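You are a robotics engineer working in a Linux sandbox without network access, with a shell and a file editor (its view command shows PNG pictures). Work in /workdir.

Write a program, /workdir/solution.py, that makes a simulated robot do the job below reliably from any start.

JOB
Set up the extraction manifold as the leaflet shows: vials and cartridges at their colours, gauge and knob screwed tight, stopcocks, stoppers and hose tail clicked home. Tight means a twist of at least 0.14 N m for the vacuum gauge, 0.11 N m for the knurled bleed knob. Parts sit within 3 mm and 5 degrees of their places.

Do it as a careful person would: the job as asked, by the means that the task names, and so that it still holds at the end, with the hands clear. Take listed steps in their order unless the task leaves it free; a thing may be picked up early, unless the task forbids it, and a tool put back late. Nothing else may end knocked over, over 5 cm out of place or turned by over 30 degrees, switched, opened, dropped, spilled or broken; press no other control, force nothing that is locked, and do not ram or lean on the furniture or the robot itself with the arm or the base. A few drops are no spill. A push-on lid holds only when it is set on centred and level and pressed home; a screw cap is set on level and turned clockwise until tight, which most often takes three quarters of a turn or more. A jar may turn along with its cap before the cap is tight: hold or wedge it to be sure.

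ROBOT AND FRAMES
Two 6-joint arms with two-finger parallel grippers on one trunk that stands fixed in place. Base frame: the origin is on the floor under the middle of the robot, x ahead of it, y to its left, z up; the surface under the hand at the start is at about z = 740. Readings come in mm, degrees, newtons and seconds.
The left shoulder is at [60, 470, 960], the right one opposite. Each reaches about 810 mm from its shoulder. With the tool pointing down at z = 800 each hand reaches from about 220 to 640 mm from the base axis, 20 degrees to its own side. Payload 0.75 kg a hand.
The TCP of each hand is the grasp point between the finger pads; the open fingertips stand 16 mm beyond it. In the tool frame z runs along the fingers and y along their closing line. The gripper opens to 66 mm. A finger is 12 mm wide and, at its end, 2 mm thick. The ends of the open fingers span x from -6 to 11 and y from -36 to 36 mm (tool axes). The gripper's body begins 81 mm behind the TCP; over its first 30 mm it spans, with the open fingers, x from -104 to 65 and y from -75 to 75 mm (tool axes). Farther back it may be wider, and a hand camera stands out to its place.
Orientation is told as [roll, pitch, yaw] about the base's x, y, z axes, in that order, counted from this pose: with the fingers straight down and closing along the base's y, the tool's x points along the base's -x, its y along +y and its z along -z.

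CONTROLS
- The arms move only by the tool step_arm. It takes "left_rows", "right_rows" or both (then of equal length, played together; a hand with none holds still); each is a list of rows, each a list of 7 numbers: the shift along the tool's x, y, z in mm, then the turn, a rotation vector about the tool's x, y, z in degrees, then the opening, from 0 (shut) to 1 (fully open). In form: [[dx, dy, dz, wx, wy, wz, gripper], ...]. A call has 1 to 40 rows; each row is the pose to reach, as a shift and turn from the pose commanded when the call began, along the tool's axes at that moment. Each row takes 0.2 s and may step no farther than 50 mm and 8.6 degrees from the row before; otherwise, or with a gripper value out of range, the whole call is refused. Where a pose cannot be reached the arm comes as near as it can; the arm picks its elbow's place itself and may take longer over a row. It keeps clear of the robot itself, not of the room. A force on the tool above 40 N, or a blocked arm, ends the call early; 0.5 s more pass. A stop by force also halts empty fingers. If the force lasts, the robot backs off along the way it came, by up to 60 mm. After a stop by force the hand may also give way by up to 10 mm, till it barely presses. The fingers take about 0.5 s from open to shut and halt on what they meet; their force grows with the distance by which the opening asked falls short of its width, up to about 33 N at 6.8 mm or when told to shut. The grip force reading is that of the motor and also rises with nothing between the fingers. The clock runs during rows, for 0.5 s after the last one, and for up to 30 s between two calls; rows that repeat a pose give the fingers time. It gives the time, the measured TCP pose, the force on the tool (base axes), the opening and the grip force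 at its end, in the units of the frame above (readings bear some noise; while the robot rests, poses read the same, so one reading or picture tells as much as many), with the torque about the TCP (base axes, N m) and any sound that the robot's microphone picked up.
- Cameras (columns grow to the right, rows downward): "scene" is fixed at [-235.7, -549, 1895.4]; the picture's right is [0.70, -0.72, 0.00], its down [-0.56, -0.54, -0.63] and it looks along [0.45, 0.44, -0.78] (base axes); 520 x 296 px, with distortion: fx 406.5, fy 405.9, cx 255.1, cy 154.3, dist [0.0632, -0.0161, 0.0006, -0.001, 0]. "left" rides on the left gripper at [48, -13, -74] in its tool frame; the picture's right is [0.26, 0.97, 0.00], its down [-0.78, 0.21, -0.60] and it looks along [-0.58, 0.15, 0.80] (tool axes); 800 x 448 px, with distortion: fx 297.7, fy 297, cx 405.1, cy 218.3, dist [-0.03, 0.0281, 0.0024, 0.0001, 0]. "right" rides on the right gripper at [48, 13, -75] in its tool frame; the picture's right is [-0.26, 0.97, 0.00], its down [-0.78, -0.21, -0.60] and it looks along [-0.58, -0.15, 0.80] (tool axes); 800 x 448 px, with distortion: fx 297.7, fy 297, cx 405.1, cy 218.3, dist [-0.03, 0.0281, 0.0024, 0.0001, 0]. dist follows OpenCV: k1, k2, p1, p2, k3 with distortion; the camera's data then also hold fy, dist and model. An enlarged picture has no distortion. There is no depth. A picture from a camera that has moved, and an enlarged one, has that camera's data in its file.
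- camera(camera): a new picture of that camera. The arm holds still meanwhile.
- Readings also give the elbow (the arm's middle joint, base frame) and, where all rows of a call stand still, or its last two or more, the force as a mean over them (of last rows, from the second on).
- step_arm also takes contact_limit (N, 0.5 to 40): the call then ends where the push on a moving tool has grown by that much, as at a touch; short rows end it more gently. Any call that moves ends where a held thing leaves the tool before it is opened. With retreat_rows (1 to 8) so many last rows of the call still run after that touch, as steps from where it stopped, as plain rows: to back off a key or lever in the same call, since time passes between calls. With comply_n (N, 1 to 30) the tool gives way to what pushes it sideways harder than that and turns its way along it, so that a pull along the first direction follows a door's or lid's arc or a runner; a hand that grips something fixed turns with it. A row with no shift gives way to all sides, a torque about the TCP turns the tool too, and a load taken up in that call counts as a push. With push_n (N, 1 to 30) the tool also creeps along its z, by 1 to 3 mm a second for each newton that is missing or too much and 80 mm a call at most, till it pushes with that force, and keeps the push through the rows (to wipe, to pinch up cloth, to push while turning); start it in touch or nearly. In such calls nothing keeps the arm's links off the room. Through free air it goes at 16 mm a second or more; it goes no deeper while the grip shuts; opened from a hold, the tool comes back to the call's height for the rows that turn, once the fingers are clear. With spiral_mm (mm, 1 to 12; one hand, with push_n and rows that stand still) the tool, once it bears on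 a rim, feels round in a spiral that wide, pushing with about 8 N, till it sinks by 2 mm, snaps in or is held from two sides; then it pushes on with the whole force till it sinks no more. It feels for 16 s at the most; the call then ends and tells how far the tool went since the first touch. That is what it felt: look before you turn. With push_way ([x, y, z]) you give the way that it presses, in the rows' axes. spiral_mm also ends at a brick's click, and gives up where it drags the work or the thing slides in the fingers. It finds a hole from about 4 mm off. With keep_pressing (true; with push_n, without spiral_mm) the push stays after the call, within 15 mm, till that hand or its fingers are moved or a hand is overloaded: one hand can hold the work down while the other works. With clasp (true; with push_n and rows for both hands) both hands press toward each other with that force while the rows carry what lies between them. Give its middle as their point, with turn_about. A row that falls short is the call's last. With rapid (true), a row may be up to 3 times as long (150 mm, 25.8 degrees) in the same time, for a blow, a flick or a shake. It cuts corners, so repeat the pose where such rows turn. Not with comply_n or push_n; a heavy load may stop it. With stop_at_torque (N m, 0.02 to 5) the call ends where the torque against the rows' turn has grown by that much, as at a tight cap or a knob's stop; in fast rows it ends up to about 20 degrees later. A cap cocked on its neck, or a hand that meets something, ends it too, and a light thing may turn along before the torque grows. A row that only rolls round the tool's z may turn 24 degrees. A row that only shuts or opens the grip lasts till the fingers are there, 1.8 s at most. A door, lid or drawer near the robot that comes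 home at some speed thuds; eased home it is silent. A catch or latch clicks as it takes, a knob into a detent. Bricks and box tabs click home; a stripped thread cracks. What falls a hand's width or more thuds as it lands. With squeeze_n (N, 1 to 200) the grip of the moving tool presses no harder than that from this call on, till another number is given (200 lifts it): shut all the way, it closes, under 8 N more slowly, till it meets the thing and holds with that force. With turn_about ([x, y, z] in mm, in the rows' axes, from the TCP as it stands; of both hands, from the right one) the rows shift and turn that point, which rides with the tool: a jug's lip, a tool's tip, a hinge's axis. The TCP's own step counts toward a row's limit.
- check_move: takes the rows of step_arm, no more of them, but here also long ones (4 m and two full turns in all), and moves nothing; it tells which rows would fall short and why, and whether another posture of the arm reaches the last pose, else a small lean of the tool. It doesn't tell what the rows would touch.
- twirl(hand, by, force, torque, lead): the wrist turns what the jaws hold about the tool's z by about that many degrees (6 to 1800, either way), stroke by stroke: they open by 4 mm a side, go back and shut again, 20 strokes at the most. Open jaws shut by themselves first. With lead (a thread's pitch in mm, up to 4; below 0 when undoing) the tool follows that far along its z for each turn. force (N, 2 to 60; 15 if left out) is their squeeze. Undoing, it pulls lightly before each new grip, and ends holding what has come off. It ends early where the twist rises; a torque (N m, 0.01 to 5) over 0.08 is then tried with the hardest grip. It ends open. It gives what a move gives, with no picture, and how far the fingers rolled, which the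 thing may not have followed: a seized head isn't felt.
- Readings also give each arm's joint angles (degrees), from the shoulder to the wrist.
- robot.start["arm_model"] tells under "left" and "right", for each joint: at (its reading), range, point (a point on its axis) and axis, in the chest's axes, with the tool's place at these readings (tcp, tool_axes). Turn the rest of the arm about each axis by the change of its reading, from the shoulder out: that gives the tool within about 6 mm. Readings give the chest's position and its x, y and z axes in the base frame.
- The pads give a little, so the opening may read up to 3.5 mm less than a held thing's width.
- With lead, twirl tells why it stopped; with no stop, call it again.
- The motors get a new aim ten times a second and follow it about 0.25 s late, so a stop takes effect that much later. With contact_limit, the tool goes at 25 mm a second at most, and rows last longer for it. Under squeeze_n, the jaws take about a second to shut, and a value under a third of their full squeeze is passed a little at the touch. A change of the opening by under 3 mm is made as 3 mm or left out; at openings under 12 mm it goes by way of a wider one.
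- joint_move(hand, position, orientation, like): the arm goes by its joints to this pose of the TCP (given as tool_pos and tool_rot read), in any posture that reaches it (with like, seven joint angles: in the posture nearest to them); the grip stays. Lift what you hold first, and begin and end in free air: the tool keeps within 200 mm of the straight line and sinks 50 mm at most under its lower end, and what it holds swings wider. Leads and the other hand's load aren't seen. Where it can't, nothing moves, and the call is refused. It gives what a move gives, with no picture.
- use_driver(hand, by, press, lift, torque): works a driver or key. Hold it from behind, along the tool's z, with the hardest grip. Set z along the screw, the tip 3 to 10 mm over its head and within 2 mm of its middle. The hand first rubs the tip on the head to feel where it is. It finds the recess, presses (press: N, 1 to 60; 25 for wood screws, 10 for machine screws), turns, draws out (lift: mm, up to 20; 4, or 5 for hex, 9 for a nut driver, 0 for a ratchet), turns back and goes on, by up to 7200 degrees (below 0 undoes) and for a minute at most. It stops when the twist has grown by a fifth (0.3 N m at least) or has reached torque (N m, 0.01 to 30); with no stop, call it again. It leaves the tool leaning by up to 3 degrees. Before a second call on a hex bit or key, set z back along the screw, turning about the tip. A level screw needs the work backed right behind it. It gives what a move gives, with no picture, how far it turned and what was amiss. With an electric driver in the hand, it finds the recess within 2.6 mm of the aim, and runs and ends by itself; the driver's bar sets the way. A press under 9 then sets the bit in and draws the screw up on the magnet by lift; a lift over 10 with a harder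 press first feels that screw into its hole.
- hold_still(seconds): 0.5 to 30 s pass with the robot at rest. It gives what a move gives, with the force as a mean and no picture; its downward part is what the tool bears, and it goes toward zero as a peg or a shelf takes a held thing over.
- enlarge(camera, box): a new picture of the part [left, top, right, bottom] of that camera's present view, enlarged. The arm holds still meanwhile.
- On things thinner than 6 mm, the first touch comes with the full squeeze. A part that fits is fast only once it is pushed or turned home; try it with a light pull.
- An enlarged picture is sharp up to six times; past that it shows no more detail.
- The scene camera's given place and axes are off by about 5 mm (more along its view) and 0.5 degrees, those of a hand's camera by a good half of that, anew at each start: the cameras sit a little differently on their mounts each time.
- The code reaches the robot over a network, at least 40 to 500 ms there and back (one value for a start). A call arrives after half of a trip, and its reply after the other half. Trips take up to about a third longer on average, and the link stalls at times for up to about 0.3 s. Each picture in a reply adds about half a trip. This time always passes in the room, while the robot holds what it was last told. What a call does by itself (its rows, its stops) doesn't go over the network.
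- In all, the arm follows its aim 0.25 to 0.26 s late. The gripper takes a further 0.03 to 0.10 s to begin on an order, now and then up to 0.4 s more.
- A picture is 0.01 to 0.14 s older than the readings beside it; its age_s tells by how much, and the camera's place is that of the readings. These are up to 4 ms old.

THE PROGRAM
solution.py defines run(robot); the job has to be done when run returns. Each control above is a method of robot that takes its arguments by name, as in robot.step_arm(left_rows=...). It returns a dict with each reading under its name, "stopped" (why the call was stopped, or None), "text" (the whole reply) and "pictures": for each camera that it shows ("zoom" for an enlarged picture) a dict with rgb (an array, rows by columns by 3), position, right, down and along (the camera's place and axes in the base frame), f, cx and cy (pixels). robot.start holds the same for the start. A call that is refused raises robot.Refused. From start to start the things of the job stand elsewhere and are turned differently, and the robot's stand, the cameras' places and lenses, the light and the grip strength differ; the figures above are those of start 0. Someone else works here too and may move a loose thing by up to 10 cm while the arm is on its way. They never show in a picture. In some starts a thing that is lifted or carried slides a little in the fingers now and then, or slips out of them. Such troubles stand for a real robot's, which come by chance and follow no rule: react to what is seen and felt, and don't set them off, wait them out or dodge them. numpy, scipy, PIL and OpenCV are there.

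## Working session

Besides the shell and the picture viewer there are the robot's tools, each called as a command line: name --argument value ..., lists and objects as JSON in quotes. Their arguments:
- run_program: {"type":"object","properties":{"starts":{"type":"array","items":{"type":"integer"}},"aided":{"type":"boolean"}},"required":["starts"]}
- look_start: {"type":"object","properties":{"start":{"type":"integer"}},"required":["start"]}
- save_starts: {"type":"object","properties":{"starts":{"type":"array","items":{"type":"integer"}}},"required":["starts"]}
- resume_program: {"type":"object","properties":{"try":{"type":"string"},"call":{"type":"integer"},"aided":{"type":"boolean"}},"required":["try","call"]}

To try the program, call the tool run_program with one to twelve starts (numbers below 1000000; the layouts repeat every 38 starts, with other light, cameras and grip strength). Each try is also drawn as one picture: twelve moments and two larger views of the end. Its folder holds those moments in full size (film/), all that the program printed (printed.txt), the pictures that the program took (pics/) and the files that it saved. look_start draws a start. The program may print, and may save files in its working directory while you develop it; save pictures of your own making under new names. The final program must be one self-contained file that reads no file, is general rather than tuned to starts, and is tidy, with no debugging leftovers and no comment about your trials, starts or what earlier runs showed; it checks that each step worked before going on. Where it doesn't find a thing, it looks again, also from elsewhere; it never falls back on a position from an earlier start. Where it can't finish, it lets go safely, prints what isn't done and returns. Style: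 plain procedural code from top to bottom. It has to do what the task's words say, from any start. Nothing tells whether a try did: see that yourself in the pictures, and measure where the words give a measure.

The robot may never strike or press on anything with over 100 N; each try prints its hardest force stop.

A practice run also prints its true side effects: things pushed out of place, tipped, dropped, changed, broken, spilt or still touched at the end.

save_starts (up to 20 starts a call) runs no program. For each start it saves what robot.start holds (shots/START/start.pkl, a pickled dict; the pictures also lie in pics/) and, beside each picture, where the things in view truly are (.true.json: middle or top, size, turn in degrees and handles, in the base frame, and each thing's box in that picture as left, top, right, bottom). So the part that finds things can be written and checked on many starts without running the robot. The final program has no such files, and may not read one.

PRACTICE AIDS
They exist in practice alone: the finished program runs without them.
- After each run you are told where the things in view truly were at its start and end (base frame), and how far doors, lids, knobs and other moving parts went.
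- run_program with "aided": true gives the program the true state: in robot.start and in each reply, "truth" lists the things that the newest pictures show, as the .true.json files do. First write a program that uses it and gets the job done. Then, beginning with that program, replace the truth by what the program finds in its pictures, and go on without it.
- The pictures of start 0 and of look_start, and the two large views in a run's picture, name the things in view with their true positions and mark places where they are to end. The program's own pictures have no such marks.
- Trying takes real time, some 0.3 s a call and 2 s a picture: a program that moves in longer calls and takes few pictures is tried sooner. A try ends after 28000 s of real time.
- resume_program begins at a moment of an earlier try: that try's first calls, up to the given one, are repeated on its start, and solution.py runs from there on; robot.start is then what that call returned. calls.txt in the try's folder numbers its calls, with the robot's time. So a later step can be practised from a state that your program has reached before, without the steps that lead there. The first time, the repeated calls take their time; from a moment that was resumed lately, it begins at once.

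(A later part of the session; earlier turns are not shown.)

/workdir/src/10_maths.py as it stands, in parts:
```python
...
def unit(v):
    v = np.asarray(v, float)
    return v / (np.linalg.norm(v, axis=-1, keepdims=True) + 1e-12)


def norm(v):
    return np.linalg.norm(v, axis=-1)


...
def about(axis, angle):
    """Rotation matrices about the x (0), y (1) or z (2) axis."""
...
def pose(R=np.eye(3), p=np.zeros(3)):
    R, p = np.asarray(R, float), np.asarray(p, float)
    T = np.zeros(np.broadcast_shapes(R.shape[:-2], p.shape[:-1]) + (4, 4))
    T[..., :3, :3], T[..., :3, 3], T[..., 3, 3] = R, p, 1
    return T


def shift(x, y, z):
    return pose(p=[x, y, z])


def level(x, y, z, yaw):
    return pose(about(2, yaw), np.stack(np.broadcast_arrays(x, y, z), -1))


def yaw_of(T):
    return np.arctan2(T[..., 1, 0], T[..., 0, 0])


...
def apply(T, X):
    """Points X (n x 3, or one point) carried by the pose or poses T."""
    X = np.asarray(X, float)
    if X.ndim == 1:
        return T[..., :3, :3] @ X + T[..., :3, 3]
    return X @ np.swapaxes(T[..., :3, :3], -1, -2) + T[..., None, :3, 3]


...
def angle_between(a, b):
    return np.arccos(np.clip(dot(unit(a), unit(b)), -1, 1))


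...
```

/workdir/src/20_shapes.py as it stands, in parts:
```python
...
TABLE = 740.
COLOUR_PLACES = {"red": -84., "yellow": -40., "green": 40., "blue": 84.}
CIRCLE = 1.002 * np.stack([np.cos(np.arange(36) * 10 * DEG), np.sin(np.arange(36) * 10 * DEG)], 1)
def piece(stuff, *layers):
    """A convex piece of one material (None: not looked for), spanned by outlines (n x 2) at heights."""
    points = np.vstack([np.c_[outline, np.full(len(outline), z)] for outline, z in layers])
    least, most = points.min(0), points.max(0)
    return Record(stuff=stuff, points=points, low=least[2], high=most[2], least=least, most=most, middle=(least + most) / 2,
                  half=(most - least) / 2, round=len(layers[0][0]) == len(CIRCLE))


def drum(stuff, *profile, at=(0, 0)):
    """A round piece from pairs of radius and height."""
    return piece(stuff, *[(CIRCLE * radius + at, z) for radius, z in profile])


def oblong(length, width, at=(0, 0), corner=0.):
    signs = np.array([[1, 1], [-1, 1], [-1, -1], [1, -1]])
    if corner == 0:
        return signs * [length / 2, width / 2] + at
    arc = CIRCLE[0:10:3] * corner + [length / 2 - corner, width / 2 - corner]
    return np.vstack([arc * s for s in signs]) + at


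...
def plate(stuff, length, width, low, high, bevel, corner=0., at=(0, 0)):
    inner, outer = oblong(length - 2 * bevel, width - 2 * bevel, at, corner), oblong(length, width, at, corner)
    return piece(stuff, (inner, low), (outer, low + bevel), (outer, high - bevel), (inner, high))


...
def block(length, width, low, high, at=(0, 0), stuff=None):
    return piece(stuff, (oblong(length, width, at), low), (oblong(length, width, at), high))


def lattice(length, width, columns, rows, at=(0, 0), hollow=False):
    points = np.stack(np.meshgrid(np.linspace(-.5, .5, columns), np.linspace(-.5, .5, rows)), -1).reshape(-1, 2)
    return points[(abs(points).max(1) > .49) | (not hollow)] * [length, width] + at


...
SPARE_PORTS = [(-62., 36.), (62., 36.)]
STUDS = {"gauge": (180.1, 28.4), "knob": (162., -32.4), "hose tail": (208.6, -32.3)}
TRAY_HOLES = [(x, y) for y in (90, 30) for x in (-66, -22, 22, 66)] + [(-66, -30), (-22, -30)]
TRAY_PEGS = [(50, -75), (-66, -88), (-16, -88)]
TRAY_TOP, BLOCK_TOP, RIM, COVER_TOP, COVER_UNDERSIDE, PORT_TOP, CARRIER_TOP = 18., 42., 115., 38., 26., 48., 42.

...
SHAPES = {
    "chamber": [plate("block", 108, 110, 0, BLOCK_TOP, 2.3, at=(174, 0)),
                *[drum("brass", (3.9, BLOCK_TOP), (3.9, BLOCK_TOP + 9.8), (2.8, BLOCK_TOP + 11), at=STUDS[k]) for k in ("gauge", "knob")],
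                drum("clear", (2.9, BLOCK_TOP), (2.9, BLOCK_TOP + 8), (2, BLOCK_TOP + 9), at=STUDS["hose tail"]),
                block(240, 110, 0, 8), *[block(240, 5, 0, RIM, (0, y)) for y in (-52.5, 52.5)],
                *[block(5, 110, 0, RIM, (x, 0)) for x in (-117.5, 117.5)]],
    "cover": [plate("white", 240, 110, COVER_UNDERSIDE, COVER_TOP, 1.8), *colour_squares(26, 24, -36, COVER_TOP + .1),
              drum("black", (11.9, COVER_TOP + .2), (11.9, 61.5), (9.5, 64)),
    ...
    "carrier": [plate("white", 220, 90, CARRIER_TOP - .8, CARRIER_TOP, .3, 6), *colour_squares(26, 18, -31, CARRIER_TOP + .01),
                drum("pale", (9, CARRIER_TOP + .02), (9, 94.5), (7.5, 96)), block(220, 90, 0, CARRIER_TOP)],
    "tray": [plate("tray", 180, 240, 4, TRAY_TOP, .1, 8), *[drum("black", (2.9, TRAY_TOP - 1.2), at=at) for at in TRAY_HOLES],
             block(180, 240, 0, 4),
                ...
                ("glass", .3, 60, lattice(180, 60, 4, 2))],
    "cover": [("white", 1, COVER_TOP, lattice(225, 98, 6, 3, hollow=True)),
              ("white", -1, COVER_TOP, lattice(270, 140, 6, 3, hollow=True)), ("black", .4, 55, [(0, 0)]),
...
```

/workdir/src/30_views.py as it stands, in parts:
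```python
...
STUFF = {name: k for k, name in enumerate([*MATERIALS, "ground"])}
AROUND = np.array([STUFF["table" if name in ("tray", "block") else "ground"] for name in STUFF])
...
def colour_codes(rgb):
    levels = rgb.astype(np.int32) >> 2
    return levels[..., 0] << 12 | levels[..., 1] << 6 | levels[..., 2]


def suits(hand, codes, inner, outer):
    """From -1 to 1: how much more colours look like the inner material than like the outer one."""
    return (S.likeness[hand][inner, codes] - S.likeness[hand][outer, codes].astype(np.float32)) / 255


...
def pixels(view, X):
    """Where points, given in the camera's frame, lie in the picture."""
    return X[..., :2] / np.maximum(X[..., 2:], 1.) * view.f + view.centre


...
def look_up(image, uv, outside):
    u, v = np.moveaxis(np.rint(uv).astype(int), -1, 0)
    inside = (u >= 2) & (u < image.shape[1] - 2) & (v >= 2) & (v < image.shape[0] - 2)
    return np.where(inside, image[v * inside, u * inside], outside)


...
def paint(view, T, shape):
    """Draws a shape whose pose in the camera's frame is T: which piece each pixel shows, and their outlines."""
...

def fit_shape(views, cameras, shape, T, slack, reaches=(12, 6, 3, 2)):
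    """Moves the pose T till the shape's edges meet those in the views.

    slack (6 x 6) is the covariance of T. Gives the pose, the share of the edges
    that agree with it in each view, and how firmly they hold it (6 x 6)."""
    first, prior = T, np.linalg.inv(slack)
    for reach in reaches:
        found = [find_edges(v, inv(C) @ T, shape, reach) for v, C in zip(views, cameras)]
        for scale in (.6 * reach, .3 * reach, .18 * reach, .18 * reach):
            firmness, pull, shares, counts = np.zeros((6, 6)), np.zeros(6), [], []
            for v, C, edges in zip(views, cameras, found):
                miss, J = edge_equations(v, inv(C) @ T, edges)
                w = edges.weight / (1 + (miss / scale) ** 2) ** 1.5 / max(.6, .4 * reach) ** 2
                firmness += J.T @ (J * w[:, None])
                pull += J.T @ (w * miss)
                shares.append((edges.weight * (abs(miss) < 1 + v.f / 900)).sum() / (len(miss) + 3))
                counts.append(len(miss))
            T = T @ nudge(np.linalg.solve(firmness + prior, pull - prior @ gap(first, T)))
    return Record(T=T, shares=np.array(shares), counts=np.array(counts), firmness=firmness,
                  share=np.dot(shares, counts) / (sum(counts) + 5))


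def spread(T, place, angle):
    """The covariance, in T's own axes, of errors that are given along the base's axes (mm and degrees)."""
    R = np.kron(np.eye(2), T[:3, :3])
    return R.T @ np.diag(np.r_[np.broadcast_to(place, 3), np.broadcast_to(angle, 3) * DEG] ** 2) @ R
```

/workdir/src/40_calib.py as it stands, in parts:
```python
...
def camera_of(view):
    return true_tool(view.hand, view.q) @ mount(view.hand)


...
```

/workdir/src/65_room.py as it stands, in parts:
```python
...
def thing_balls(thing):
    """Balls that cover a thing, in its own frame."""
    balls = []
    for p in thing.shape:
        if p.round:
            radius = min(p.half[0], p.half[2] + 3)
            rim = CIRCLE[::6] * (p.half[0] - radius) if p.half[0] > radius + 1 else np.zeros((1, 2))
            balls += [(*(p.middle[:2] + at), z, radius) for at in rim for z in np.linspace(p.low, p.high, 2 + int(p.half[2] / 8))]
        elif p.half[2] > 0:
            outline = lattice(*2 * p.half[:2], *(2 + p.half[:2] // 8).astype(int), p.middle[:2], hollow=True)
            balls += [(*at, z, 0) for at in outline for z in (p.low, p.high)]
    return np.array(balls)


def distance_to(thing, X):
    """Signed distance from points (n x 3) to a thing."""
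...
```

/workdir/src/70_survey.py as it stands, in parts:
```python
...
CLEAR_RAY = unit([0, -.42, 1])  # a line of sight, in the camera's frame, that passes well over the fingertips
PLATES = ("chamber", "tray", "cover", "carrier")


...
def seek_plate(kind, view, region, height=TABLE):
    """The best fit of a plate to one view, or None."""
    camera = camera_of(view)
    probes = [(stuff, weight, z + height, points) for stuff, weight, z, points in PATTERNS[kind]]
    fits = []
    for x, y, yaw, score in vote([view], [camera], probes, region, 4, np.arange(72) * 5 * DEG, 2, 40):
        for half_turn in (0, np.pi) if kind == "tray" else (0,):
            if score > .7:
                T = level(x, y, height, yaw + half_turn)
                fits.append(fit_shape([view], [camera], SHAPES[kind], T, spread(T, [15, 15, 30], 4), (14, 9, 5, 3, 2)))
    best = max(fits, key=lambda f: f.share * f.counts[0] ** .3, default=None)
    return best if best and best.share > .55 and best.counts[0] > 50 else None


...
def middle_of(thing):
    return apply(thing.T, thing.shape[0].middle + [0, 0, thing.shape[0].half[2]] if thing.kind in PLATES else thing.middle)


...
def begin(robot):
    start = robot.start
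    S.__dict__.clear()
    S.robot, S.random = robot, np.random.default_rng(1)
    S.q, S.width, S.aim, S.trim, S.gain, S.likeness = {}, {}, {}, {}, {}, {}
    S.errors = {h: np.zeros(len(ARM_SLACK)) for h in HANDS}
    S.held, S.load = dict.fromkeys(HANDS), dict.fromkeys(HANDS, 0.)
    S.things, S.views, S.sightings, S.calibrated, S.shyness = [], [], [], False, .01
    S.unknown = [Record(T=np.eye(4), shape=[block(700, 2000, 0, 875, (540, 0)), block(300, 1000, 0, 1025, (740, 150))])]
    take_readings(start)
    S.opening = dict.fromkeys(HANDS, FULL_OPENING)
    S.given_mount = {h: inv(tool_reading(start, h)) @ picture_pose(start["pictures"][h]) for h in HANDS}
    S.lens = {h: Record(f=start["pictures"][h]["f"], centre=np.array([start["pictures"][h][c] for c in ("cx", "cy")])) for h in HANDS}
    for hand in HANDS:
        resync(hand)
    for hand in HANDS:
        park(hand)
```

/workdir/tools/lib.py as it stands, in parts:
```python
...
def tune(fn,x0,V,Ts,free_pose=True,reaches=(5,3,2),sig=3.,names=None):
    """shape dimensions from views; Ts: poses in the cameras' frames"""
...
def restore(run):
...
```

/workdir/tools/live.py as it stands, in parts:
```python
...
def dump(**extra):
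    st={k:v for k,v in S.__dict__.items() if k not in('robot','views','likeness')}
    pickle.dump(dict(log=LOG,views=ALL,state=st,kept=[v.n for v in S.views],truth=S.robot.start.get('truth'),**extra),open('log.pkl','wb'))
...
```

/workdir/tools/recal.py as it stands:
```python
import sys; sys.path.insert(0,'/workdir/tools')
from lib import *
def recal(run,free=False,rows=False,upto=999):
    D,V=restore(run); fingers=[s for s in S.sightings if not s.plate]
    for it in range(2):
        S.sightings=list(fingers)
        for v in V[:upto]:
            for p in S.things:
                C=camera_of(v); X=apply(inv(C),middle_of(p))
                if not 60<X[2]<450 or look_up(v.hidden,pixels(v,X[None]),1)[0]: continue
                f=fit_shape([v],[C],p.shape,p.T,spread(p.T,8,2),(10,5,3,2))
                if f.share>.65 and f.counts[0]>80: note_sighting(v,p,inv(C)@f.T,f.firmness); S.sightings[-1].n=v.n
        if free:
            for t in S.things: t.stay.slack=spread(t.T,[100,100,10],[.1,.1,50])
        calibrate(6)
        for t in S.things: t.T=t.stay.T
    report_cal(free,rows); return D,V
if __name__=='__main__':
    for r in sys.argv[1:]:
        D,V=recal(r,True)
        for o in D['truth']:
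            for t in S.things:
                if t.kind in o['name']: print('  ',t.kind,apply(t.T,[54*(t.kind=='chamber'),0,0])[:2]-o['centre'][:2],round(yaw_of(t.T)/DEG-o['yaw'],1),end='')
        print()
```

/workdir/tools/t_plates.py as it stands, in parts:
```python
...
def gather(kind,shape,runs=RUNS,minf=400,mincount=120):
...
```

View /workdir/v/m.png

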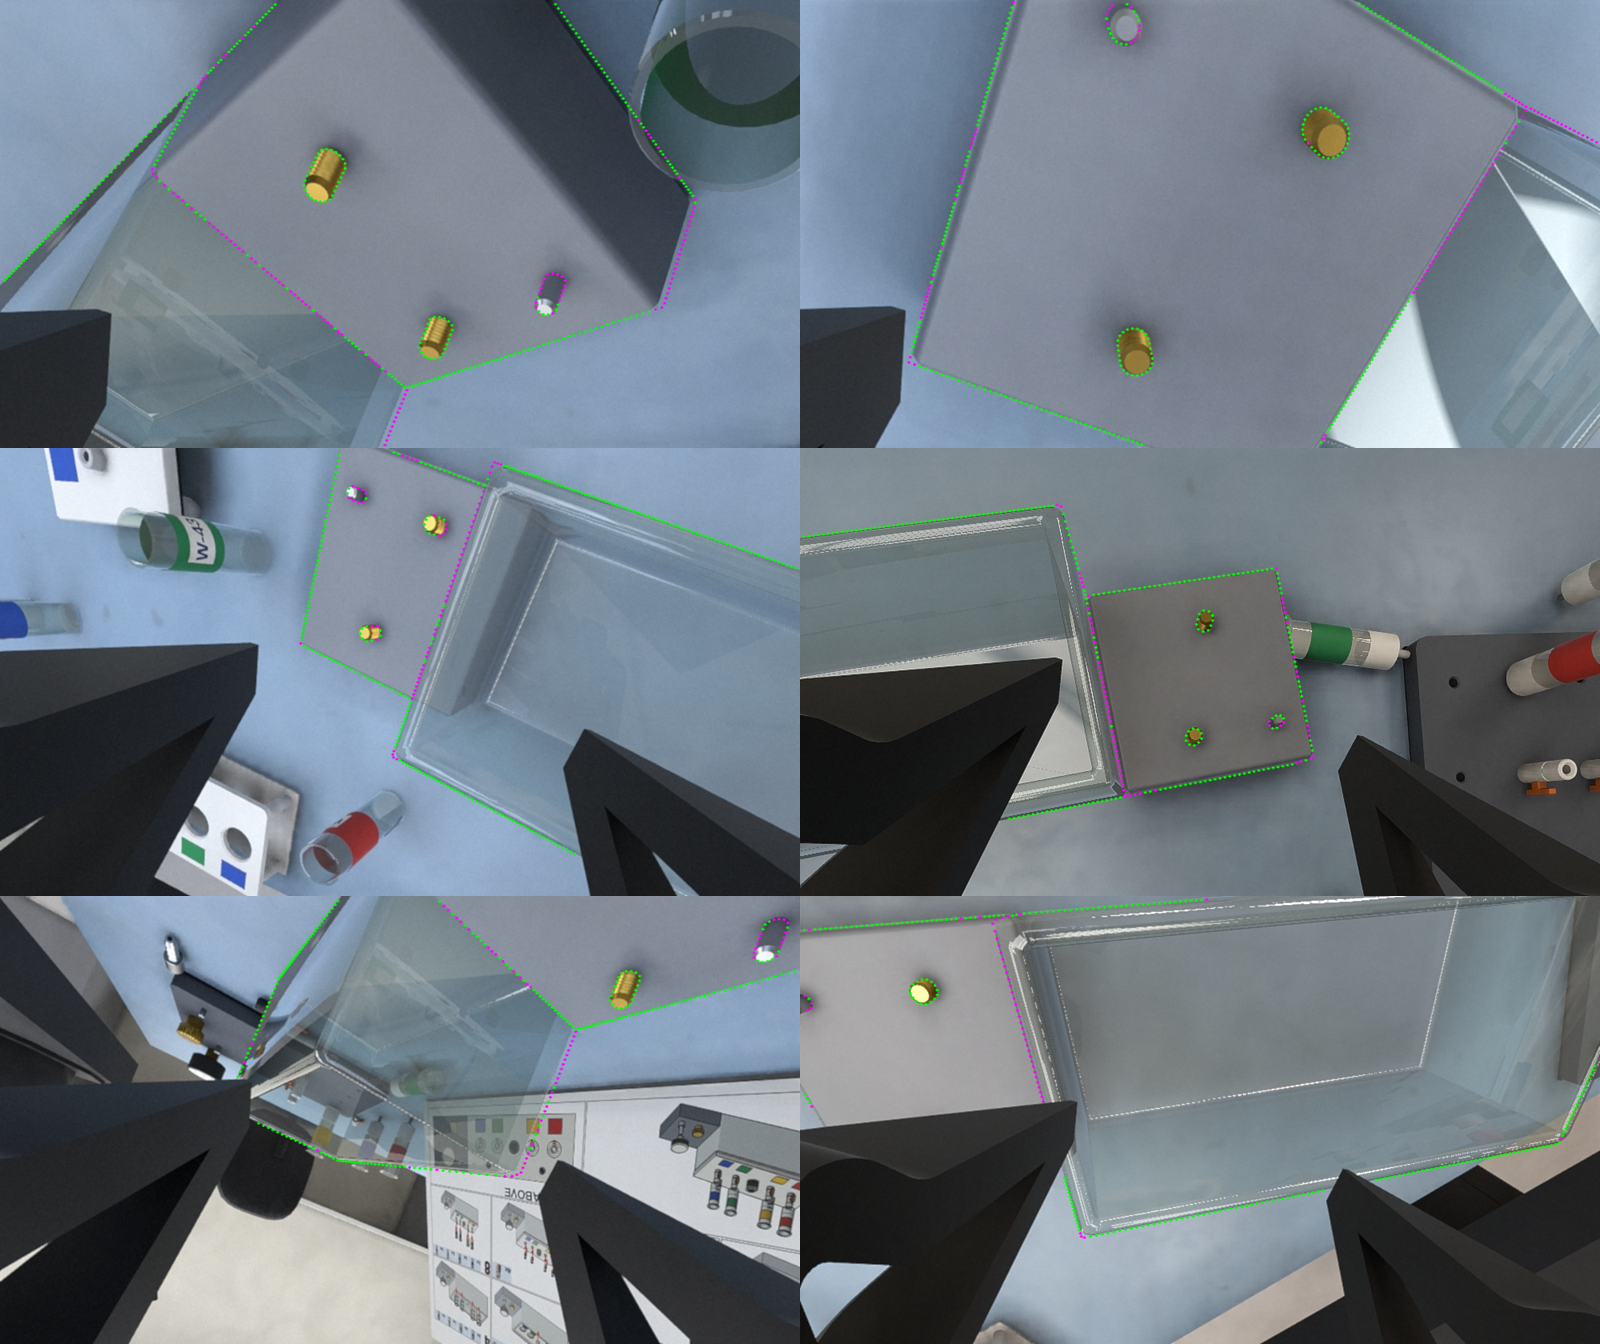

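```bash
cd /workdir; cat > /tmp/b.py <<'E'
import sys; sys.path.insert(0,'/workdir/tools')
from t_plates import *
def ch(x):
    top,bev,low,w,x1,gx,gy,gh,kx,ky,hx,hy,hh,gb,gl,gw,gc=x; gr=3.85; c=1.4; gb=max(gb,.05)
    o=oblong(x1-120,w,((x1+120)/2,0),2); i=oblong(x1-120-2*bev,w-2*bev,((x1+120)/2,0),1)
    return [piece("block",(o,low),(o,top-bev),(i,top)),
      drum("brass",(gr,top),(gr,top+gh-c),(gr-c,top+gh),at=(gx,gy)),drum("brass",(gr,top),(gr,top+gh-c),(gr-c,top+gh),at=(kx,ky)),drum("clear",(2.9,top),(2.9,top+hh-1),(1.9,top+hh),at=(hx,hy)),
      plate("clear",gl,gw,0,115,gb,max(gc,.1),at=(120-gl/2,0))]
x0=[39,2.3,0,110,228,180.2,28.4,11,162,-32.2,208.6,-32.1,10,1,240,110,3]
V,Ts=gather('chamber',ch(x0),mincount=120); print(len(V))
x,Ts=tune(ch,x0,V,Ts,reaches=(6,4,3,2,2))
def ch2(y): z=x0.copy(); z[0],z[1],z[2],z[5],z[6],z[8],z[9],z[10],z[11],z[13],z[16]=y; return ch(z)
x,Ts=tune(ch2,x[[0,1,2,5,6,8,9,10,11,13,16]],V,Ts,reaches=(4,3,2,2))
E
python /tmp/b.py
```

```text
35
tuned [ 39.6    2.96   0.36 109.96 227.66 180.22  28.32  10.94 162.22 -32.15 208.19 -32.08   9.63   1.13 241.03 110.26   4.75] +- [0.06 0.03 0.08 0.12 0.12 0.07 0.04 0.04 0.05 0.04 0.1  0.04 0.05 0.09 0.34 0.12 0.08] res 0.19 7143
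tuned [ 39.86   2.9    0.58 180.44  28.37 162.38 -32.12 208.39 -32.06   1.14   4.25] +- [0.04 0.03 0.04 0.02 0.02 0.02 0.02 0.03 0.03 0.04 0.06] res 0.19 7159
```

```bash
cd /workdir; python - <<'E'
p='src/20_shapes.py'; s=open(p).read()
s=s.replace("18., 42., 115., 38., 26., 48., 42.","18., 40., 115., 38., 26., 48., 42.")
s=s.replace('{"gauge": (180.1, 28.4), "knob": (162., -32.4), "hose tail": (208.6, -32.3)}','{"gauge": (180.2, 28.2), "knob": (162.2, -32.1), "hose tail": (208.2, -32.1)}')
i=s.index('    "chamber": [plate("block"'); j=s.index('    "cover": [plate(')
s=s[:i]+'''    "chamber": [piece("block", *[(oblong(108 - 2 * b, 110 - 2 * b, (174, 0), 1.5), z) for b, z in ((0, .4), (0, 37.1), (2.9, 40))]),
                *[drum("brass", (3.85, BLOCK_TOP), (3.85, 49.6), (2.5, 51), at=STUDS[k]) for k in ("gauge", "knob")],
                drum("clear", (2.9, BLOCK_TOP), (2.9, 48.6), (1.9, 49.6), at=STUDS["hose tail"]),
                hollow(plate("clear", 240, 110, 0, RIM, 1.1, 4.5)),
                block(240, 110, 0, 5), *[block(240, 5, 0, RIM, (0, y)) for y in (-52.5, 52.5)],
                *[block(5, 110, 0, RIM, (x, 0)) for x in (-117.5, 117.5)]],
'''+s[j:]
s=s.replace('''half=(most - least) / 2, round=len(layers[0][0]) == len(CIRCLE))
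''','''half=(most - least) / 2, round=len(layers[0][0]) == len(CIRCLE), solid=most[2] > least[2])


def hollow(outline):
    """A piece that is seen but not touched."""
    outline.solid = False
    return outline
''')
s=s.replace("def lattice(length, width, columns, rows, at=(0, 0), hollow=False):","def lattice(length, width, columns, rows, at=(0, 0), rim=False):").replace("| (not hollow)]","| (not rim)]").replace("hollow=True","rim=True")
s=s.replace('plate("tray", 180, 240, 4, TRAY_TOP, .1, 8), *[drum("black", (2.9,','plate("tray", 180, 240, 3.6, TRAY_TOP, .1, 8), *[drum("black", (3.05,').replace("(9, 94.5), (7.5, 96)","(9, 94), (7, 96)")
open(p,'w').write(s)
p='src/65_room.py'; s=open(p).read()
s=s.replace("hollow=True","rim=True").replace("        if p.half[2] > 0:\n            x, y, z","        if p.solid:\n            x, y, z").replace("        if p.round:\n            radius","        if p.solid and p.round:\n            radius").replace("elif p.half[2] > 0:","elif p.solid:")
open(p,'w').write(s)
E
python tools/recal.py 014_start0 014_start7 014_start30
```

```text
left [-0.04  0.3   0.56  1.85  0.56 -1.35 -0.02 -0.11  0.13 -1.03  0.33 -8.93 -0.01 -0.06 -0.08]
right [ 0.08  0.17 -0.53  1.57 -0.49  1.13 -0.01 -0.03 -0.06 -0.49  0.98 -1.97 -0.44 -0.1  -0.07]
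{'chamber': -2.0, 'cover': -3.5, 'carrier': -1.1, 'tray': 1.1}
misfit [ 2.07  4.37 20.18]
   chamber [-2.23  2.83] -0.0   carrier [-5.44  3.05] 0.9   cover [-4.21  6.34] 0.0
left [ 0.84  0.17  0.5  -0.25  0.73  2.96 -0.03 -0.06  0.15 -0.35  0.63  5.99 -0.03 -0.05 -0.1 ]
right [ 1.31  0.32 -0.17 -1.77 -1.67 -1.55 -0.02 -0.03  0.07 -0.39  0.64 -0.33  0.1  -0.12 -0.04]
{'chamber': -2.0, 'tray': -0.3, 'cover': -1.3, 'carrier': -0.1}
misfit [ 1.66  2.83 12.25]
   chamber [0.97 4.58] 1.2   carrier [-4.69  2.92] 0.5   cover [-4.39  7.11] 1.1
left [ 0.45  0.18  0.24 -1.97 -1.86 -2.47 -0.03 -0.06  0.04 -2.73  0.07 -2.91  0.07 -0.09 -0.17]
right [ 0.46  0.04  0.34 -1.99 -1.36 -4.08  0.01 -0.09  0.01 -0.22  0.13 -0.88 -0.11  0.35  0.1 ]
{'chamber': -1.9, 'tray': 0.0, 'cover': -0.8, 'carrier': -0.0}
misfit [ 1.69  3.81 22.11]
   chamber [ 5.82 -2.98] -0.5   carrier [ 4.95 -2.71] -0.1   cover [ 5.71 -2.97] 0.4
```

```bash
cd /workdir; python - <<'E'
p='src/20_shapes.py'; s=open(p).read()
s=s.replace("18., 40., 115., 38., 26., 48., 42.","18., 38.5, 115., 38., 26., 48., 42.")
s=s.replace("((0, .4), (0, 37.1), (2.9, 40))","((0, -1), (0, 35.6), (2.9, 38.5))").replace("(3.85, 49.6), (2.5, 51)","(3.85, 48.1), (2.5, 49.5)").replace("(2.9, 48.6), (1.9, 49.6)","(2.9, 47.1), (1.9, 48.1)").replace('plate("clear", 240, 110, 0, RIM, 1.1, 4.5)','plate("clear", 240, 110, -1.5, 113.5, 1.1, 4.5)')
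s+='''

def rest(kind, name, tilt, roll=0., sunk=0.):
    """A way for a part to rest: its pose over the spot below its middle, with its top leaning toward x."""
    R = about(1, tilt * DEG) @ about(2, roll * DEG)
    X = np.vstack([p.points for p in SHAPES[kind]]) @ R.T
    middle = R @ [0, 0, HEIGHT[kind] / 2]
    return Record(name=name, T=pose(R, [-middle[0], -middle[1], -X[:, 2].min() - sunk]), sunk=sunk,
                  round=tilt in (0, 180) and kind != "stopcock")


def family(kind):
    return kind.split()[-1] if kind.split()[0] in COLOUR_PLACES else kind


PLATES = ("chamber", "tray", "cover", "carrier")
HEIGHT = {kind: max(p.high for p in shape) for kind, shape in SHAPES.items()}
STANCES = {
    "vial": [("upright", 0), ("lying", 90)],
    "cartridge": [("upright", 0), ("plugged", 0, 0, 10), ("lying", 87.7), ("inverted", 180)],
    "stopcock": [("plugged", 0, 0, 8), ("lying", 90, 15), ("lying", 90, 165)],
    "stopper": [("plugged", 0, 0, 8), ("lying", 90), ("inverted", 180)],
    "gauge": [("upright", 0), ("inverted", 180), ("leaning", 50), ("lying", 90)],
    "knob": [("upright", 0), ("inverted", 180), ("lying", 90), ("leaning", 67)],
    "hose tail": [("upright", 0), ("lying", 90), ("leaning", 98.5)],
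}
RESTS = {kind: [rest(kind, *stance) for stance in STANCES[family(kind)]] for kind in SHAPES if family(kind) in STANCES}
PART_COUNTS = {kind: {"stopcock": 4, "stopper": 2}.get(kind, 1) for kind in RESTS}
'''
open(p,'w').write(s)
p='src/70_survey.py'; s=open(p).read()
s=s.replace('PLATES = ("chamber", "tray", "cover", "carrier")\n',''); open(p,'w').write(s)
E
cat > src/50_find.py <<'E'


# ------------------------------------------------------------------ finding things

BENCH = np.array([[150., -560.], [850., 950.]])


def material_map(view, stuff):
    """For each pixel, how much it looks like a material, from 1 to 255; 0 where the fingers are."""
    if stuff not in view.maps:
        likeness, k, smooth = S.likeness[view.hand], STUFF[stuff], cv2.blur(view.rgb, (3, 3))
        if stuff == "clear":
            contrast = cv2.morphologyEx(smooth[..., 1], cv2.MORPH_GRADIENT, np.ones((5, 5), np.uint8))
            looks = np.clip((contrast * np.float32(S.gain[view.hand][1]) - 10) * 10, 0, 255).astype(np.uint8)
        elif stuff in ("table", "ground"):
            looks = likeness[k][colour_codes(smooth)]
        else:
            looks = cv2.subtract(likeness[k], likeness[AROUND[k]]).ravel()[colour_codes(smooth)]
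        view.maps[stuff] = np.maximum(looks, 1) * (view.hidden == 0)
    return view.maps[stuff]


def layer_map(views, stuff, z, corner, cell, size):
    """A map of the level plane at height z: how much each spot looks like the material, over the views that see it."""
    total, seen = np.zeros(size[::-1], np.float32), np.zeros(size[::-1], np.float32)
    for view in views:
        plane = (inv(camera_of(view)) @ [[cell, 0, corner[0]], [0, cell, corner[1]], [0, 0, z], [0, 0, 1]])[:3]
        lens = np.array([[view.f, 0, view.centre[0]], [0, view.f, view.centre[1]], [0, 0, 1]])
        layer = cv2.warpPerspective(material_map(view, stuff), lens @ plane, size,
                                    flags=cv2.INTER_NEAREST | cv2.WARP_INVERSE_MAP)
        slope = plane[2].astype(np.float32)
        depth = slope[0] * np.arange(size[0], dtype="f") + (slope[1] * np.arange(size[1], dtype="f") + slope[2])[:, None]
        weight = ((layer > 0) & (depth > 40) & (depth < 800)) * np.minimum(np.float32(view.f) / np.maximum(depth, 40), 2)
        total += weight * layer
        seen += weight
    return total / (255 * (seen + .05)), seen


def vote(views, probes, region, cell, yaws, count, apart, allowed=None):
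    """The best places (x, y, yaw, score) for a pattern of probes: groups of material, weight, height and points."""
    margin = int(max(norm(np.array(p[3])).max() for p in probes) / cell) + 2
    inner = np.ceil((region[1] - region[0]) / cell).astype(int)
    size = tuple(int(n) for n in inner + 2 * margin)
    layers = [layer_map(views, stuff, z, region[0] - margin * cell, cell, size)[0] * np.float32(weight / len(points))
              for stuff, weight, z, points in probes]
    best, best_yaw = np.full(inner[::-1], -9., np.float32), np.zeros(inner[::-1], np.float32)
    for yaw in yaws:
        score = np.zeros_like(best)
        for layer, probe in zip(layers, probes):
            for i, j in np.rint(np.array(probe[3]) @ about(2, yaw)[:2, :2].T / cell).astype(int) + margin:
                score += layer[j:j + inner[1], i:i + inner[0]]
        best_yaw[score > best] = yaw
        np.maximum(best, score, out=best)
    if allowed:
        best[~allowed(np.indices(inner).T * cell + region[0])] = -9
    places = []
    for _ in range(count):
        j, i = np.unravel_index(best.argmax(), best.shape)
        places.append((*(region[0] + cell * np.array([i, j])), float(best_yaw[j, i]), float(best[j, i])))
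        cv2.circle(best, (int(i), int(j)), int(apart / cell), -9., -1)
    return places


def part_probes(kind, mode, height):
    """Points inside a resting part, by material and height, and a ring of bare ground around it."""
    shape = [p for p in SHAPES[kind] if p.solid and (p.stuff != "clear" or kind == "hose tail")]
    groups = {}
    for p in shape:
        core = np.linspace(p.low, p.high, 2 * int(1 + p.half[2] / 3) + 1)[1::2]
        across = np.r_[[[0, 0]], CIRCLE[::9] * .6 * p.half[0]] if p.half[0] > 7 else np.zeros((1, 2))
        for x, y, z in apply(mode.T, [(*(p.middle[:2] + at), z) for z in core for at in across]):
            if z > 0:
                stuff = "pale" if kind == "gauge" and z > 29 and mode.name == "upright" else p.stuff
                groups.setdefault(stuff, {}).setdefault(round(z / 6) * 6 + height, []).append((x, y))
    probes = [(stuff, len(points) / sum(map(len, layers.values())) / len(groups), z, np.array(points))
              for stuff, layers in groups.items() for z, points in layers.items()]
    X = apply(mode.T, np.vstack([p.points for p in shape]))
    ring = CIRCLE[::3] * ((X.max(0) - X.min(0))[:2] / 2 + 9) + (X.max(0) + X.min(0))[:2] / 2
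    main = shape[0].stuff
    return probes + [(main, -1, height + X[:, 2].mean(), ring * 1.15), ("ground", .3, height, ring)]


def within(thing, spots, margin):
    """Which spots (... x 2) lie over a thing, or within the margin of it."""
    X = np.vstack([p.points for p in thing.shape])
    X = X @ (level(0, 0, 0, -yaw_of(thing.T)) @ thing.T)[:3, :3].T
    local = (spots - thing.T[:2, 3]) @ about(2, yaw_of(thing.T))[:2, :2]
    return ((local > X.min(0)[:2] - margin) & (local < X.max(0)[:2] + margin)).all(-1)


def views_of(point, views, count, but=()):
    """The views that show a point best, from directions as unlike as can be."""
    rated = []
    for view in views:
        camera = camera_of(view)
        X = apply(inv(camera), point)
        around = pixels(view, X + np.c_[CIRCLE[::6] * 12, np.zeros(6)])
        if X[2] > 50 and not look_up(view.hidden, around, 1).any():
            line = np.linspace(point, camera[:3, 3], 40)[3:]
            if all(distance_to(t, line).min() > 2 for t in S.things if not any(t is b for b in but)):
                rated.append([min(view.f / norm(X), 5), unit(point - camera[:3, 3]), view])
    chosen = []
    while rated and len(chosen) < count:
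        _, sight, view = rated.pop(int(np.argmax([r[0] for r in rated])))
        chosen.append(view)
        for r in rated:
            r[0] *= min(1, .4 + angle_between(r[1], sight))
    return chosen


def agreement(view, T, shape):
    """How well the colours inside a shape's outline suit its materials, each of which counts alike."""
    labels, outlines = paint(view, T, shape)
    v, u = np.nonzero(labels)
    shown = view.hidden[v, u] == 0
    stuffs = np.array([0] + [STUFF[o[0]] for o in outlines])[labels[v, u]][shown]
    codes = colour_codes(view.rgb[v, u][shown])
    marks = [(min(1, 4 * (stuffs == k).mean()), suits(view.hand, codes[stuffs == k], k, STUFF["ground"]).mean())
             for k in np.unique(stuffs) if k != STUFF["clear"]]
    return sum(w * m for w, m in marks) / sum(w for w, _ in marks) if marks else .6


def fit_part(kind, T, views, place=(6, 6, 2), angle=(4, 4, 15)):
    """Fits a part to views, and rates the fit from 0 to 1."""
    cameras = [camera_of(v) for v in views]
    middle = shift(0, 0, HEIGHT[kind] / 2)
    lever = np.eye(6)
    lever[:3, 3:] = np.cross(np.eye(3), middle[:3, 3]).T * -1
    scale = max(v.f / norm(apply(T, middle[:3, 3]) - C[:3, 3]) for v, C in zip(views, cameras))
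    first = np.clip(np.max(place) * scale, 4, 40)
    reaches = np.geomspace(first, 2, 2 + int(np.log2(first / 2)))
    fit = fit_shape(views, cameras, SHAPES[kind], T, lever @ spread(T, place, angle) @ lever.T, reaches, .5)
    colours = np.mean([agreement(v, inv(C) @ fit.T, SHAPES[kind]) for v, C in zip(views, cameras)])
    fit.rating = fit.share * np.clip(.4 + colours, 0, 1)
    fit.colours = colours
    return fit


def supports(everywhere):
    """The levels that a part may rest on: their heights, whether they have holes, and where they are."""
    plates = [t for t in S.things if t.kind in PLATES or t.kind == "leaflet"]
    tops = {"tray": TRAY_TOP, **({"cover": COVER_TOP, "chamber": BLOCK_TOP} if everywhere else {})}
    return [(TABLE, False, lambda spots: ~np.any([within(t, spots, 0) for t in plates], 0))] + [
        (t.T[2, 3] + tops[t.kind], t.kind == "tray", lambda spots, t=t: within(t, spots, 2)) for t in plates if t.kind in tops]


def seek_part(kind, views, region, but=(), everywhere=False, tries=6):
    """Fits of a part to the views, best first, at places that no other known part takes."""
    taken = [middle_of(t)[:2] for t in S.things if t.kind in RESTS and not any(t is b for b in but)]
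    guesses = []
    for height, holed, over in supports(everywhere):
        def allowed(spots):
            return over(spots) & np.all([norm(spots - at) > 13 for at in taken], 0)
        for mode in RESTS[kind]:
            if holed or not mode.sunk:
                yaws = [0] if mode.round else np.arange(24) * 15 * DEG
                for x, y, yaw, score in vote(views, part_probes(kind, mode, height), region, 2, yaws, PART_COUNTS[kind] + 1, 20, allowed):
                    guesses.append((score, mode, height, level(x, y, height, yaw) @ mode.T))
    fits = []
    for score, mode, height, T in sorted(guesses, key=lambda g: -g[0])[:tries]:
        shown = views_of(apply(T, [0, 0, HEIGHT[kind] / 2]), views, 3, but)
        if score > .35 and shown:
            fit = fit_part(kind, T, shown)
            fit.mode, fit.height, fit.score, fit.views = mode, height, score, shown
            fits.append(fit)
    return sorted(fits, key=lambda f: -f.rating)
E
python - <<'E'
p='/workdir/src/70_survey.py'; s=open(p).read()
s=s.replace("vote([view], [camera], probes, region","vote([view], probes, region").replace("if thing.kind in PLATES else thing.middle)","if thing.kind in PLATES else [0, 0, HEIGHT[thing.kind] / 2])").replace(", S.calibrated, S.shyness = [], [], [], False, .01",", S.calibrated = [], [], [], False")
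open(p,'w').write(s)
p='/workdir/src/30_views.py'; s=open(p).read()
s=s.replace("def fit_shape(views, cameras, shape, T, slack, reaches=(12, 6, 3, 2)):","def fit_shape(views, cameras, shape, T, slack, reaches=(12, 6, 3, 2), play=0.):")
s=s.replace('''    slack (6 x 6) is the covariance of T. Gives''','''    slack (6 x 6) is the covariance of T, and play (mm) is by how much the views may disagree. Gives''')
s=s.replace("(abs(miss) < 1 + v.f / 900)","(abs(miss) < 1 + v.f / 900 + play * v.f / norm(T[:3, 3] - C[:3, 3]))")
open(p,'w').write(s)
E
cat > tools/t_seek.py <<'E'
import sys; sys.path.insert(0,'/workdir/tools')
from recal import *
def cached(run):
    f=f'/workdir/runs/{run}/recal.pkl'
    D,V=restore(run)
    if not os.path.exists(f):
        D,V=recal(run); pickle.dump((S.errors,S.things),open(f,'wb'))
    S.errors,S.things=pickle.load(open(f,'rb'))
    for t in S.things: t.shape=SHAPES[t.kind]
    return D,V
if __name__=='__main__':
  for run in sys.argv[1:]:
    D,V=cached(run); W=[v for v in V if not v.tag and v.f<600]; print(run,len(W))
    for kind in RESTS:
        t=time.time(); F=seek_part(kind,W,BENCH,tries=4+3*PART_COUNTS[kind]); dt=time.time()-t
        print(kind,f'{dt:.1f}s',[(o['centre'],o['tilt']) for o in D['truth'] if all(w in o['name'].split() for w in kind.split())])
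        for f in F[:2*PART_COUNTS[kind]+1]: print(f'    {f.rating:.2f} sh {f.share:.2f} col {f.colours:.2f} vote {f.score:.2f}',f.mode.name,f.height,apply(f.T,[0,0,HEIGHT[kind]/2]).round(),round(angle_between(f.T[:3,2],EZ)/DEG),len(f.views))
E
python tools/t_seek.py 014_start7 | tail -n +5
```

```text
014_start7 31
stopcock 5.6s [([419.0, -48.0, 745.0], 90), ([441.0, -133.0, 769.0], 0), ([441.0, -177.0, 769.0], 0), ([559.0, -289.0, 745.0], 90)]
    0.89 sh 0.89 col 0.78 vote 1.15 plugged 758.0836713123882 [ 450. -173.  769.] 1 3
    0.88 sh 0.88 col 0.76 vote 1.17 plugged 758.0836713123882 [ 450. -129.  769.] 1 3
    0.72 sh 0.78 col 0.53 vote 1.12 lying 740.0 [423. -48. 746.] 90 3
    0.64 sh 0.69 col 0.53 vote 0.97 lying 740.0 [ 561. -285.  747.] 91 3
    0.53 sh 0.66 col 0.40 vote 1.13 lying 740.0 [423. -47. 746.] 89 3
    0.46 sh 0.55 col 0.45 vote 0.98 lying 740.0 [ 561. -285.  747.] 89 3
    0.21 sh 0.37 col 0.17 vote 0.70 lying 758.0836713123882 [ 450. -176.  767.] 90 3
    0.21 sh 0.30 col 0.28 vote 0.65 lying 740.0 [539.  -5. 746.] 92 3
    0.17 sh 0.29 col 0.18 vote 0.65 lying 740.0 [540.  -9. 747.] 90 3
stopper 3.1s [([387.0, -27.0, 746.0], 90)]
    0.45 sh 0.77 col 0.19 vote 0.71 plugged 758.0836713123882 [ 389. -130.  763.] 0 3
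    0.38 sh 0.47 col 0.42 vote 0.93 lying 740.0 [711. 914. 746.] 90 1
    0.35 sh 0.74 col 0.08 vote 0.64 inverted 758.0836713123882 [ 389. -130.  770.] 180 3
    0.31 sh 0.35 col 0.48 vote 0.99 lying 740.0 [214. 907. 747.] 90 1
    0.10 sh 0.11 col 0.54 vote 0.68 inverted 740.0 [ 148. -139.  754.] 180 1
hose tail 4.9s []
    0.85 sh 0.85 col 0.60 vote 1.16 leaning 740.0 [303. -19. 746.] 98 3
    0.82 sh 0.82 col 0.60 vote 1.15 lying 740.0 [303. -23. 748.] 88 3
    0.68 sh 0.68 col 0.60 vote 1.07 lying 740.0 [423. -49. 747.] 91 3
knob 5.5s []
    0.88 sh 0.88 col 0.90 vote 1.25 upright 758.0836713123882 [ 321. -135.  771.] 5 3
    0.79 sh 0.79 col 0.85 vote 1.23 inverted 758.0836713123882 [ 320. -135.  776.] 177 3
    0.57 sh 0.57 col 0.76 vote 1.24 leaning 758.0836713123882 [ 320. -139.  773.] 64 3
gauge 6.9s []
    0.04 sh 0.08 col 0.15 vote 0.66 upright 740.0 [479. 877. 759.] 0 1
    0.03 sh 0.17 col -0.25 vote 0.80 lying 758.0836713123882 [ 316. -143.  779.] 91 3
    0.02 sh 0.14 col -0.25 vote 0.76 lying 758.0836713123882 [ 323. -123.  781.] 90 3
red cartridge 7.8s [([596.0, -146.0, 782.0], 0)]
    0.82 sh 0.82 col 0.75 vote 0.81 upright 740.0 [ 601. -140.  782.] 1 3
    0.16 sh 0.37 col 0.03 vote 0.70 upright 740.0 [535. -15. 783.] 1 3
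    0.07 sh 0.30 col -0.17 vote 0.73 lying 740.0 [542. -34. 752.] 85 3
yellow cartridge 9.5s [([505.0, -221.0, 790.0], 0)]
    0.55 sh 0.56 col 0.57 vote 0.89 inverted 758.0836713123882 [ 513. -217.  801.] 178 3
    0.19 sh 0.30 col 0.23 vote 0.70 lying 758.0836713123882 [ 324. -121.  770.] 87 3
    0.07 sh 0.30 col -0.17 vote 0.73 lying 740.0 [542. -34. 753.] 85 3
green cartridge 10.3s [([536.0, 2.0, 752.0], 88)]
    0.81 sh 0.81 col 0.86 vote 1.11 lying 740.0 [539.   8. 752.] 90 3
    0.20 sh 0.38 col 0.13 vote 0.75 upright 740.0 [535. -15. 783.] 1 3
    0.15 sh 0.26 col 0.18 vote 0.67 upright 740.0 [586. -43. 781.] 4 3
blue cartridge 10.5s [([573.0, -215.0, 782.0], 0)]
    0.78 sh 0.78 col 0.64 vote 0.70 upright 740.0 [ 578. -209.  783.] 1 3
    0.25 sh 0.30 col 0.44 vote 0.77 inverted 740.0 [608.  40. 783.] 178 3
    0.17 sh 0.38 col 0.05 vote 0.70 upright 740.0 [535. -15. 783.] 1 3
red vial 4.3s [([331.0, 306.0, 786.0], 0)]
    0.24 sh 0.43 col 0.15 vote 0.72 upright 740.0 [335. 302. 785.] 3 3
    0.22 sh 0.36 col 0.21 vote 0.74 upright 740.0 [ 596. -141.  781.] 3 3
    0.01 sh 0.24 col -0.34 vote 0.52 lying 740.0 [313. 325. 754.] 91 3
yellow vial 4.7s [([383.0, 694.0, 786.0], 0)]
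    0.49 sh 0.67 col 0.33 vote 0.88 upright 740.0 [375. 689. 789.] 3 2
    0.10 sh 0.23 col 0.05 vote 0.52 upright 758.0836713123882 [ 327. -136.  803.] 0 3
    0.09 sh 0.32 col -0.11 vote 0.52 upright 758.0836713123882 [ 504. -217.  802.] 4 3
green vial 4.7s [([480.0, 438.0, 786.0], 0)]
    0.42 sh 0.55 col 0.37 vote 0.93 lying 740.0 [541.  16. 752.] 89 3
    0.29 sh 0.41 col 0.30 vote 0.92 lying 740.0 [548.  38. 753.] 94 3
    0.04 sh 0.23 col -0.24 vote 0.49 upright 740.0 [525.   6. 786.] 2 3
blue vial 4.9s [([391.0, 642.0, 786.0], 0)]
    0.87 sh 0.87 col 0.70 vote 0.85 upright 740.0 [385. 646. 786.] 0 3
    0.12 sh 0.25 col 0.07 vote 0.69 upright 740.0 [ 571. -209.  785.] 1 3
    0.06 sh 0.20 col -0.11 vote 0.57 lying 740.0 [364. 696. 756.] 87 3
```

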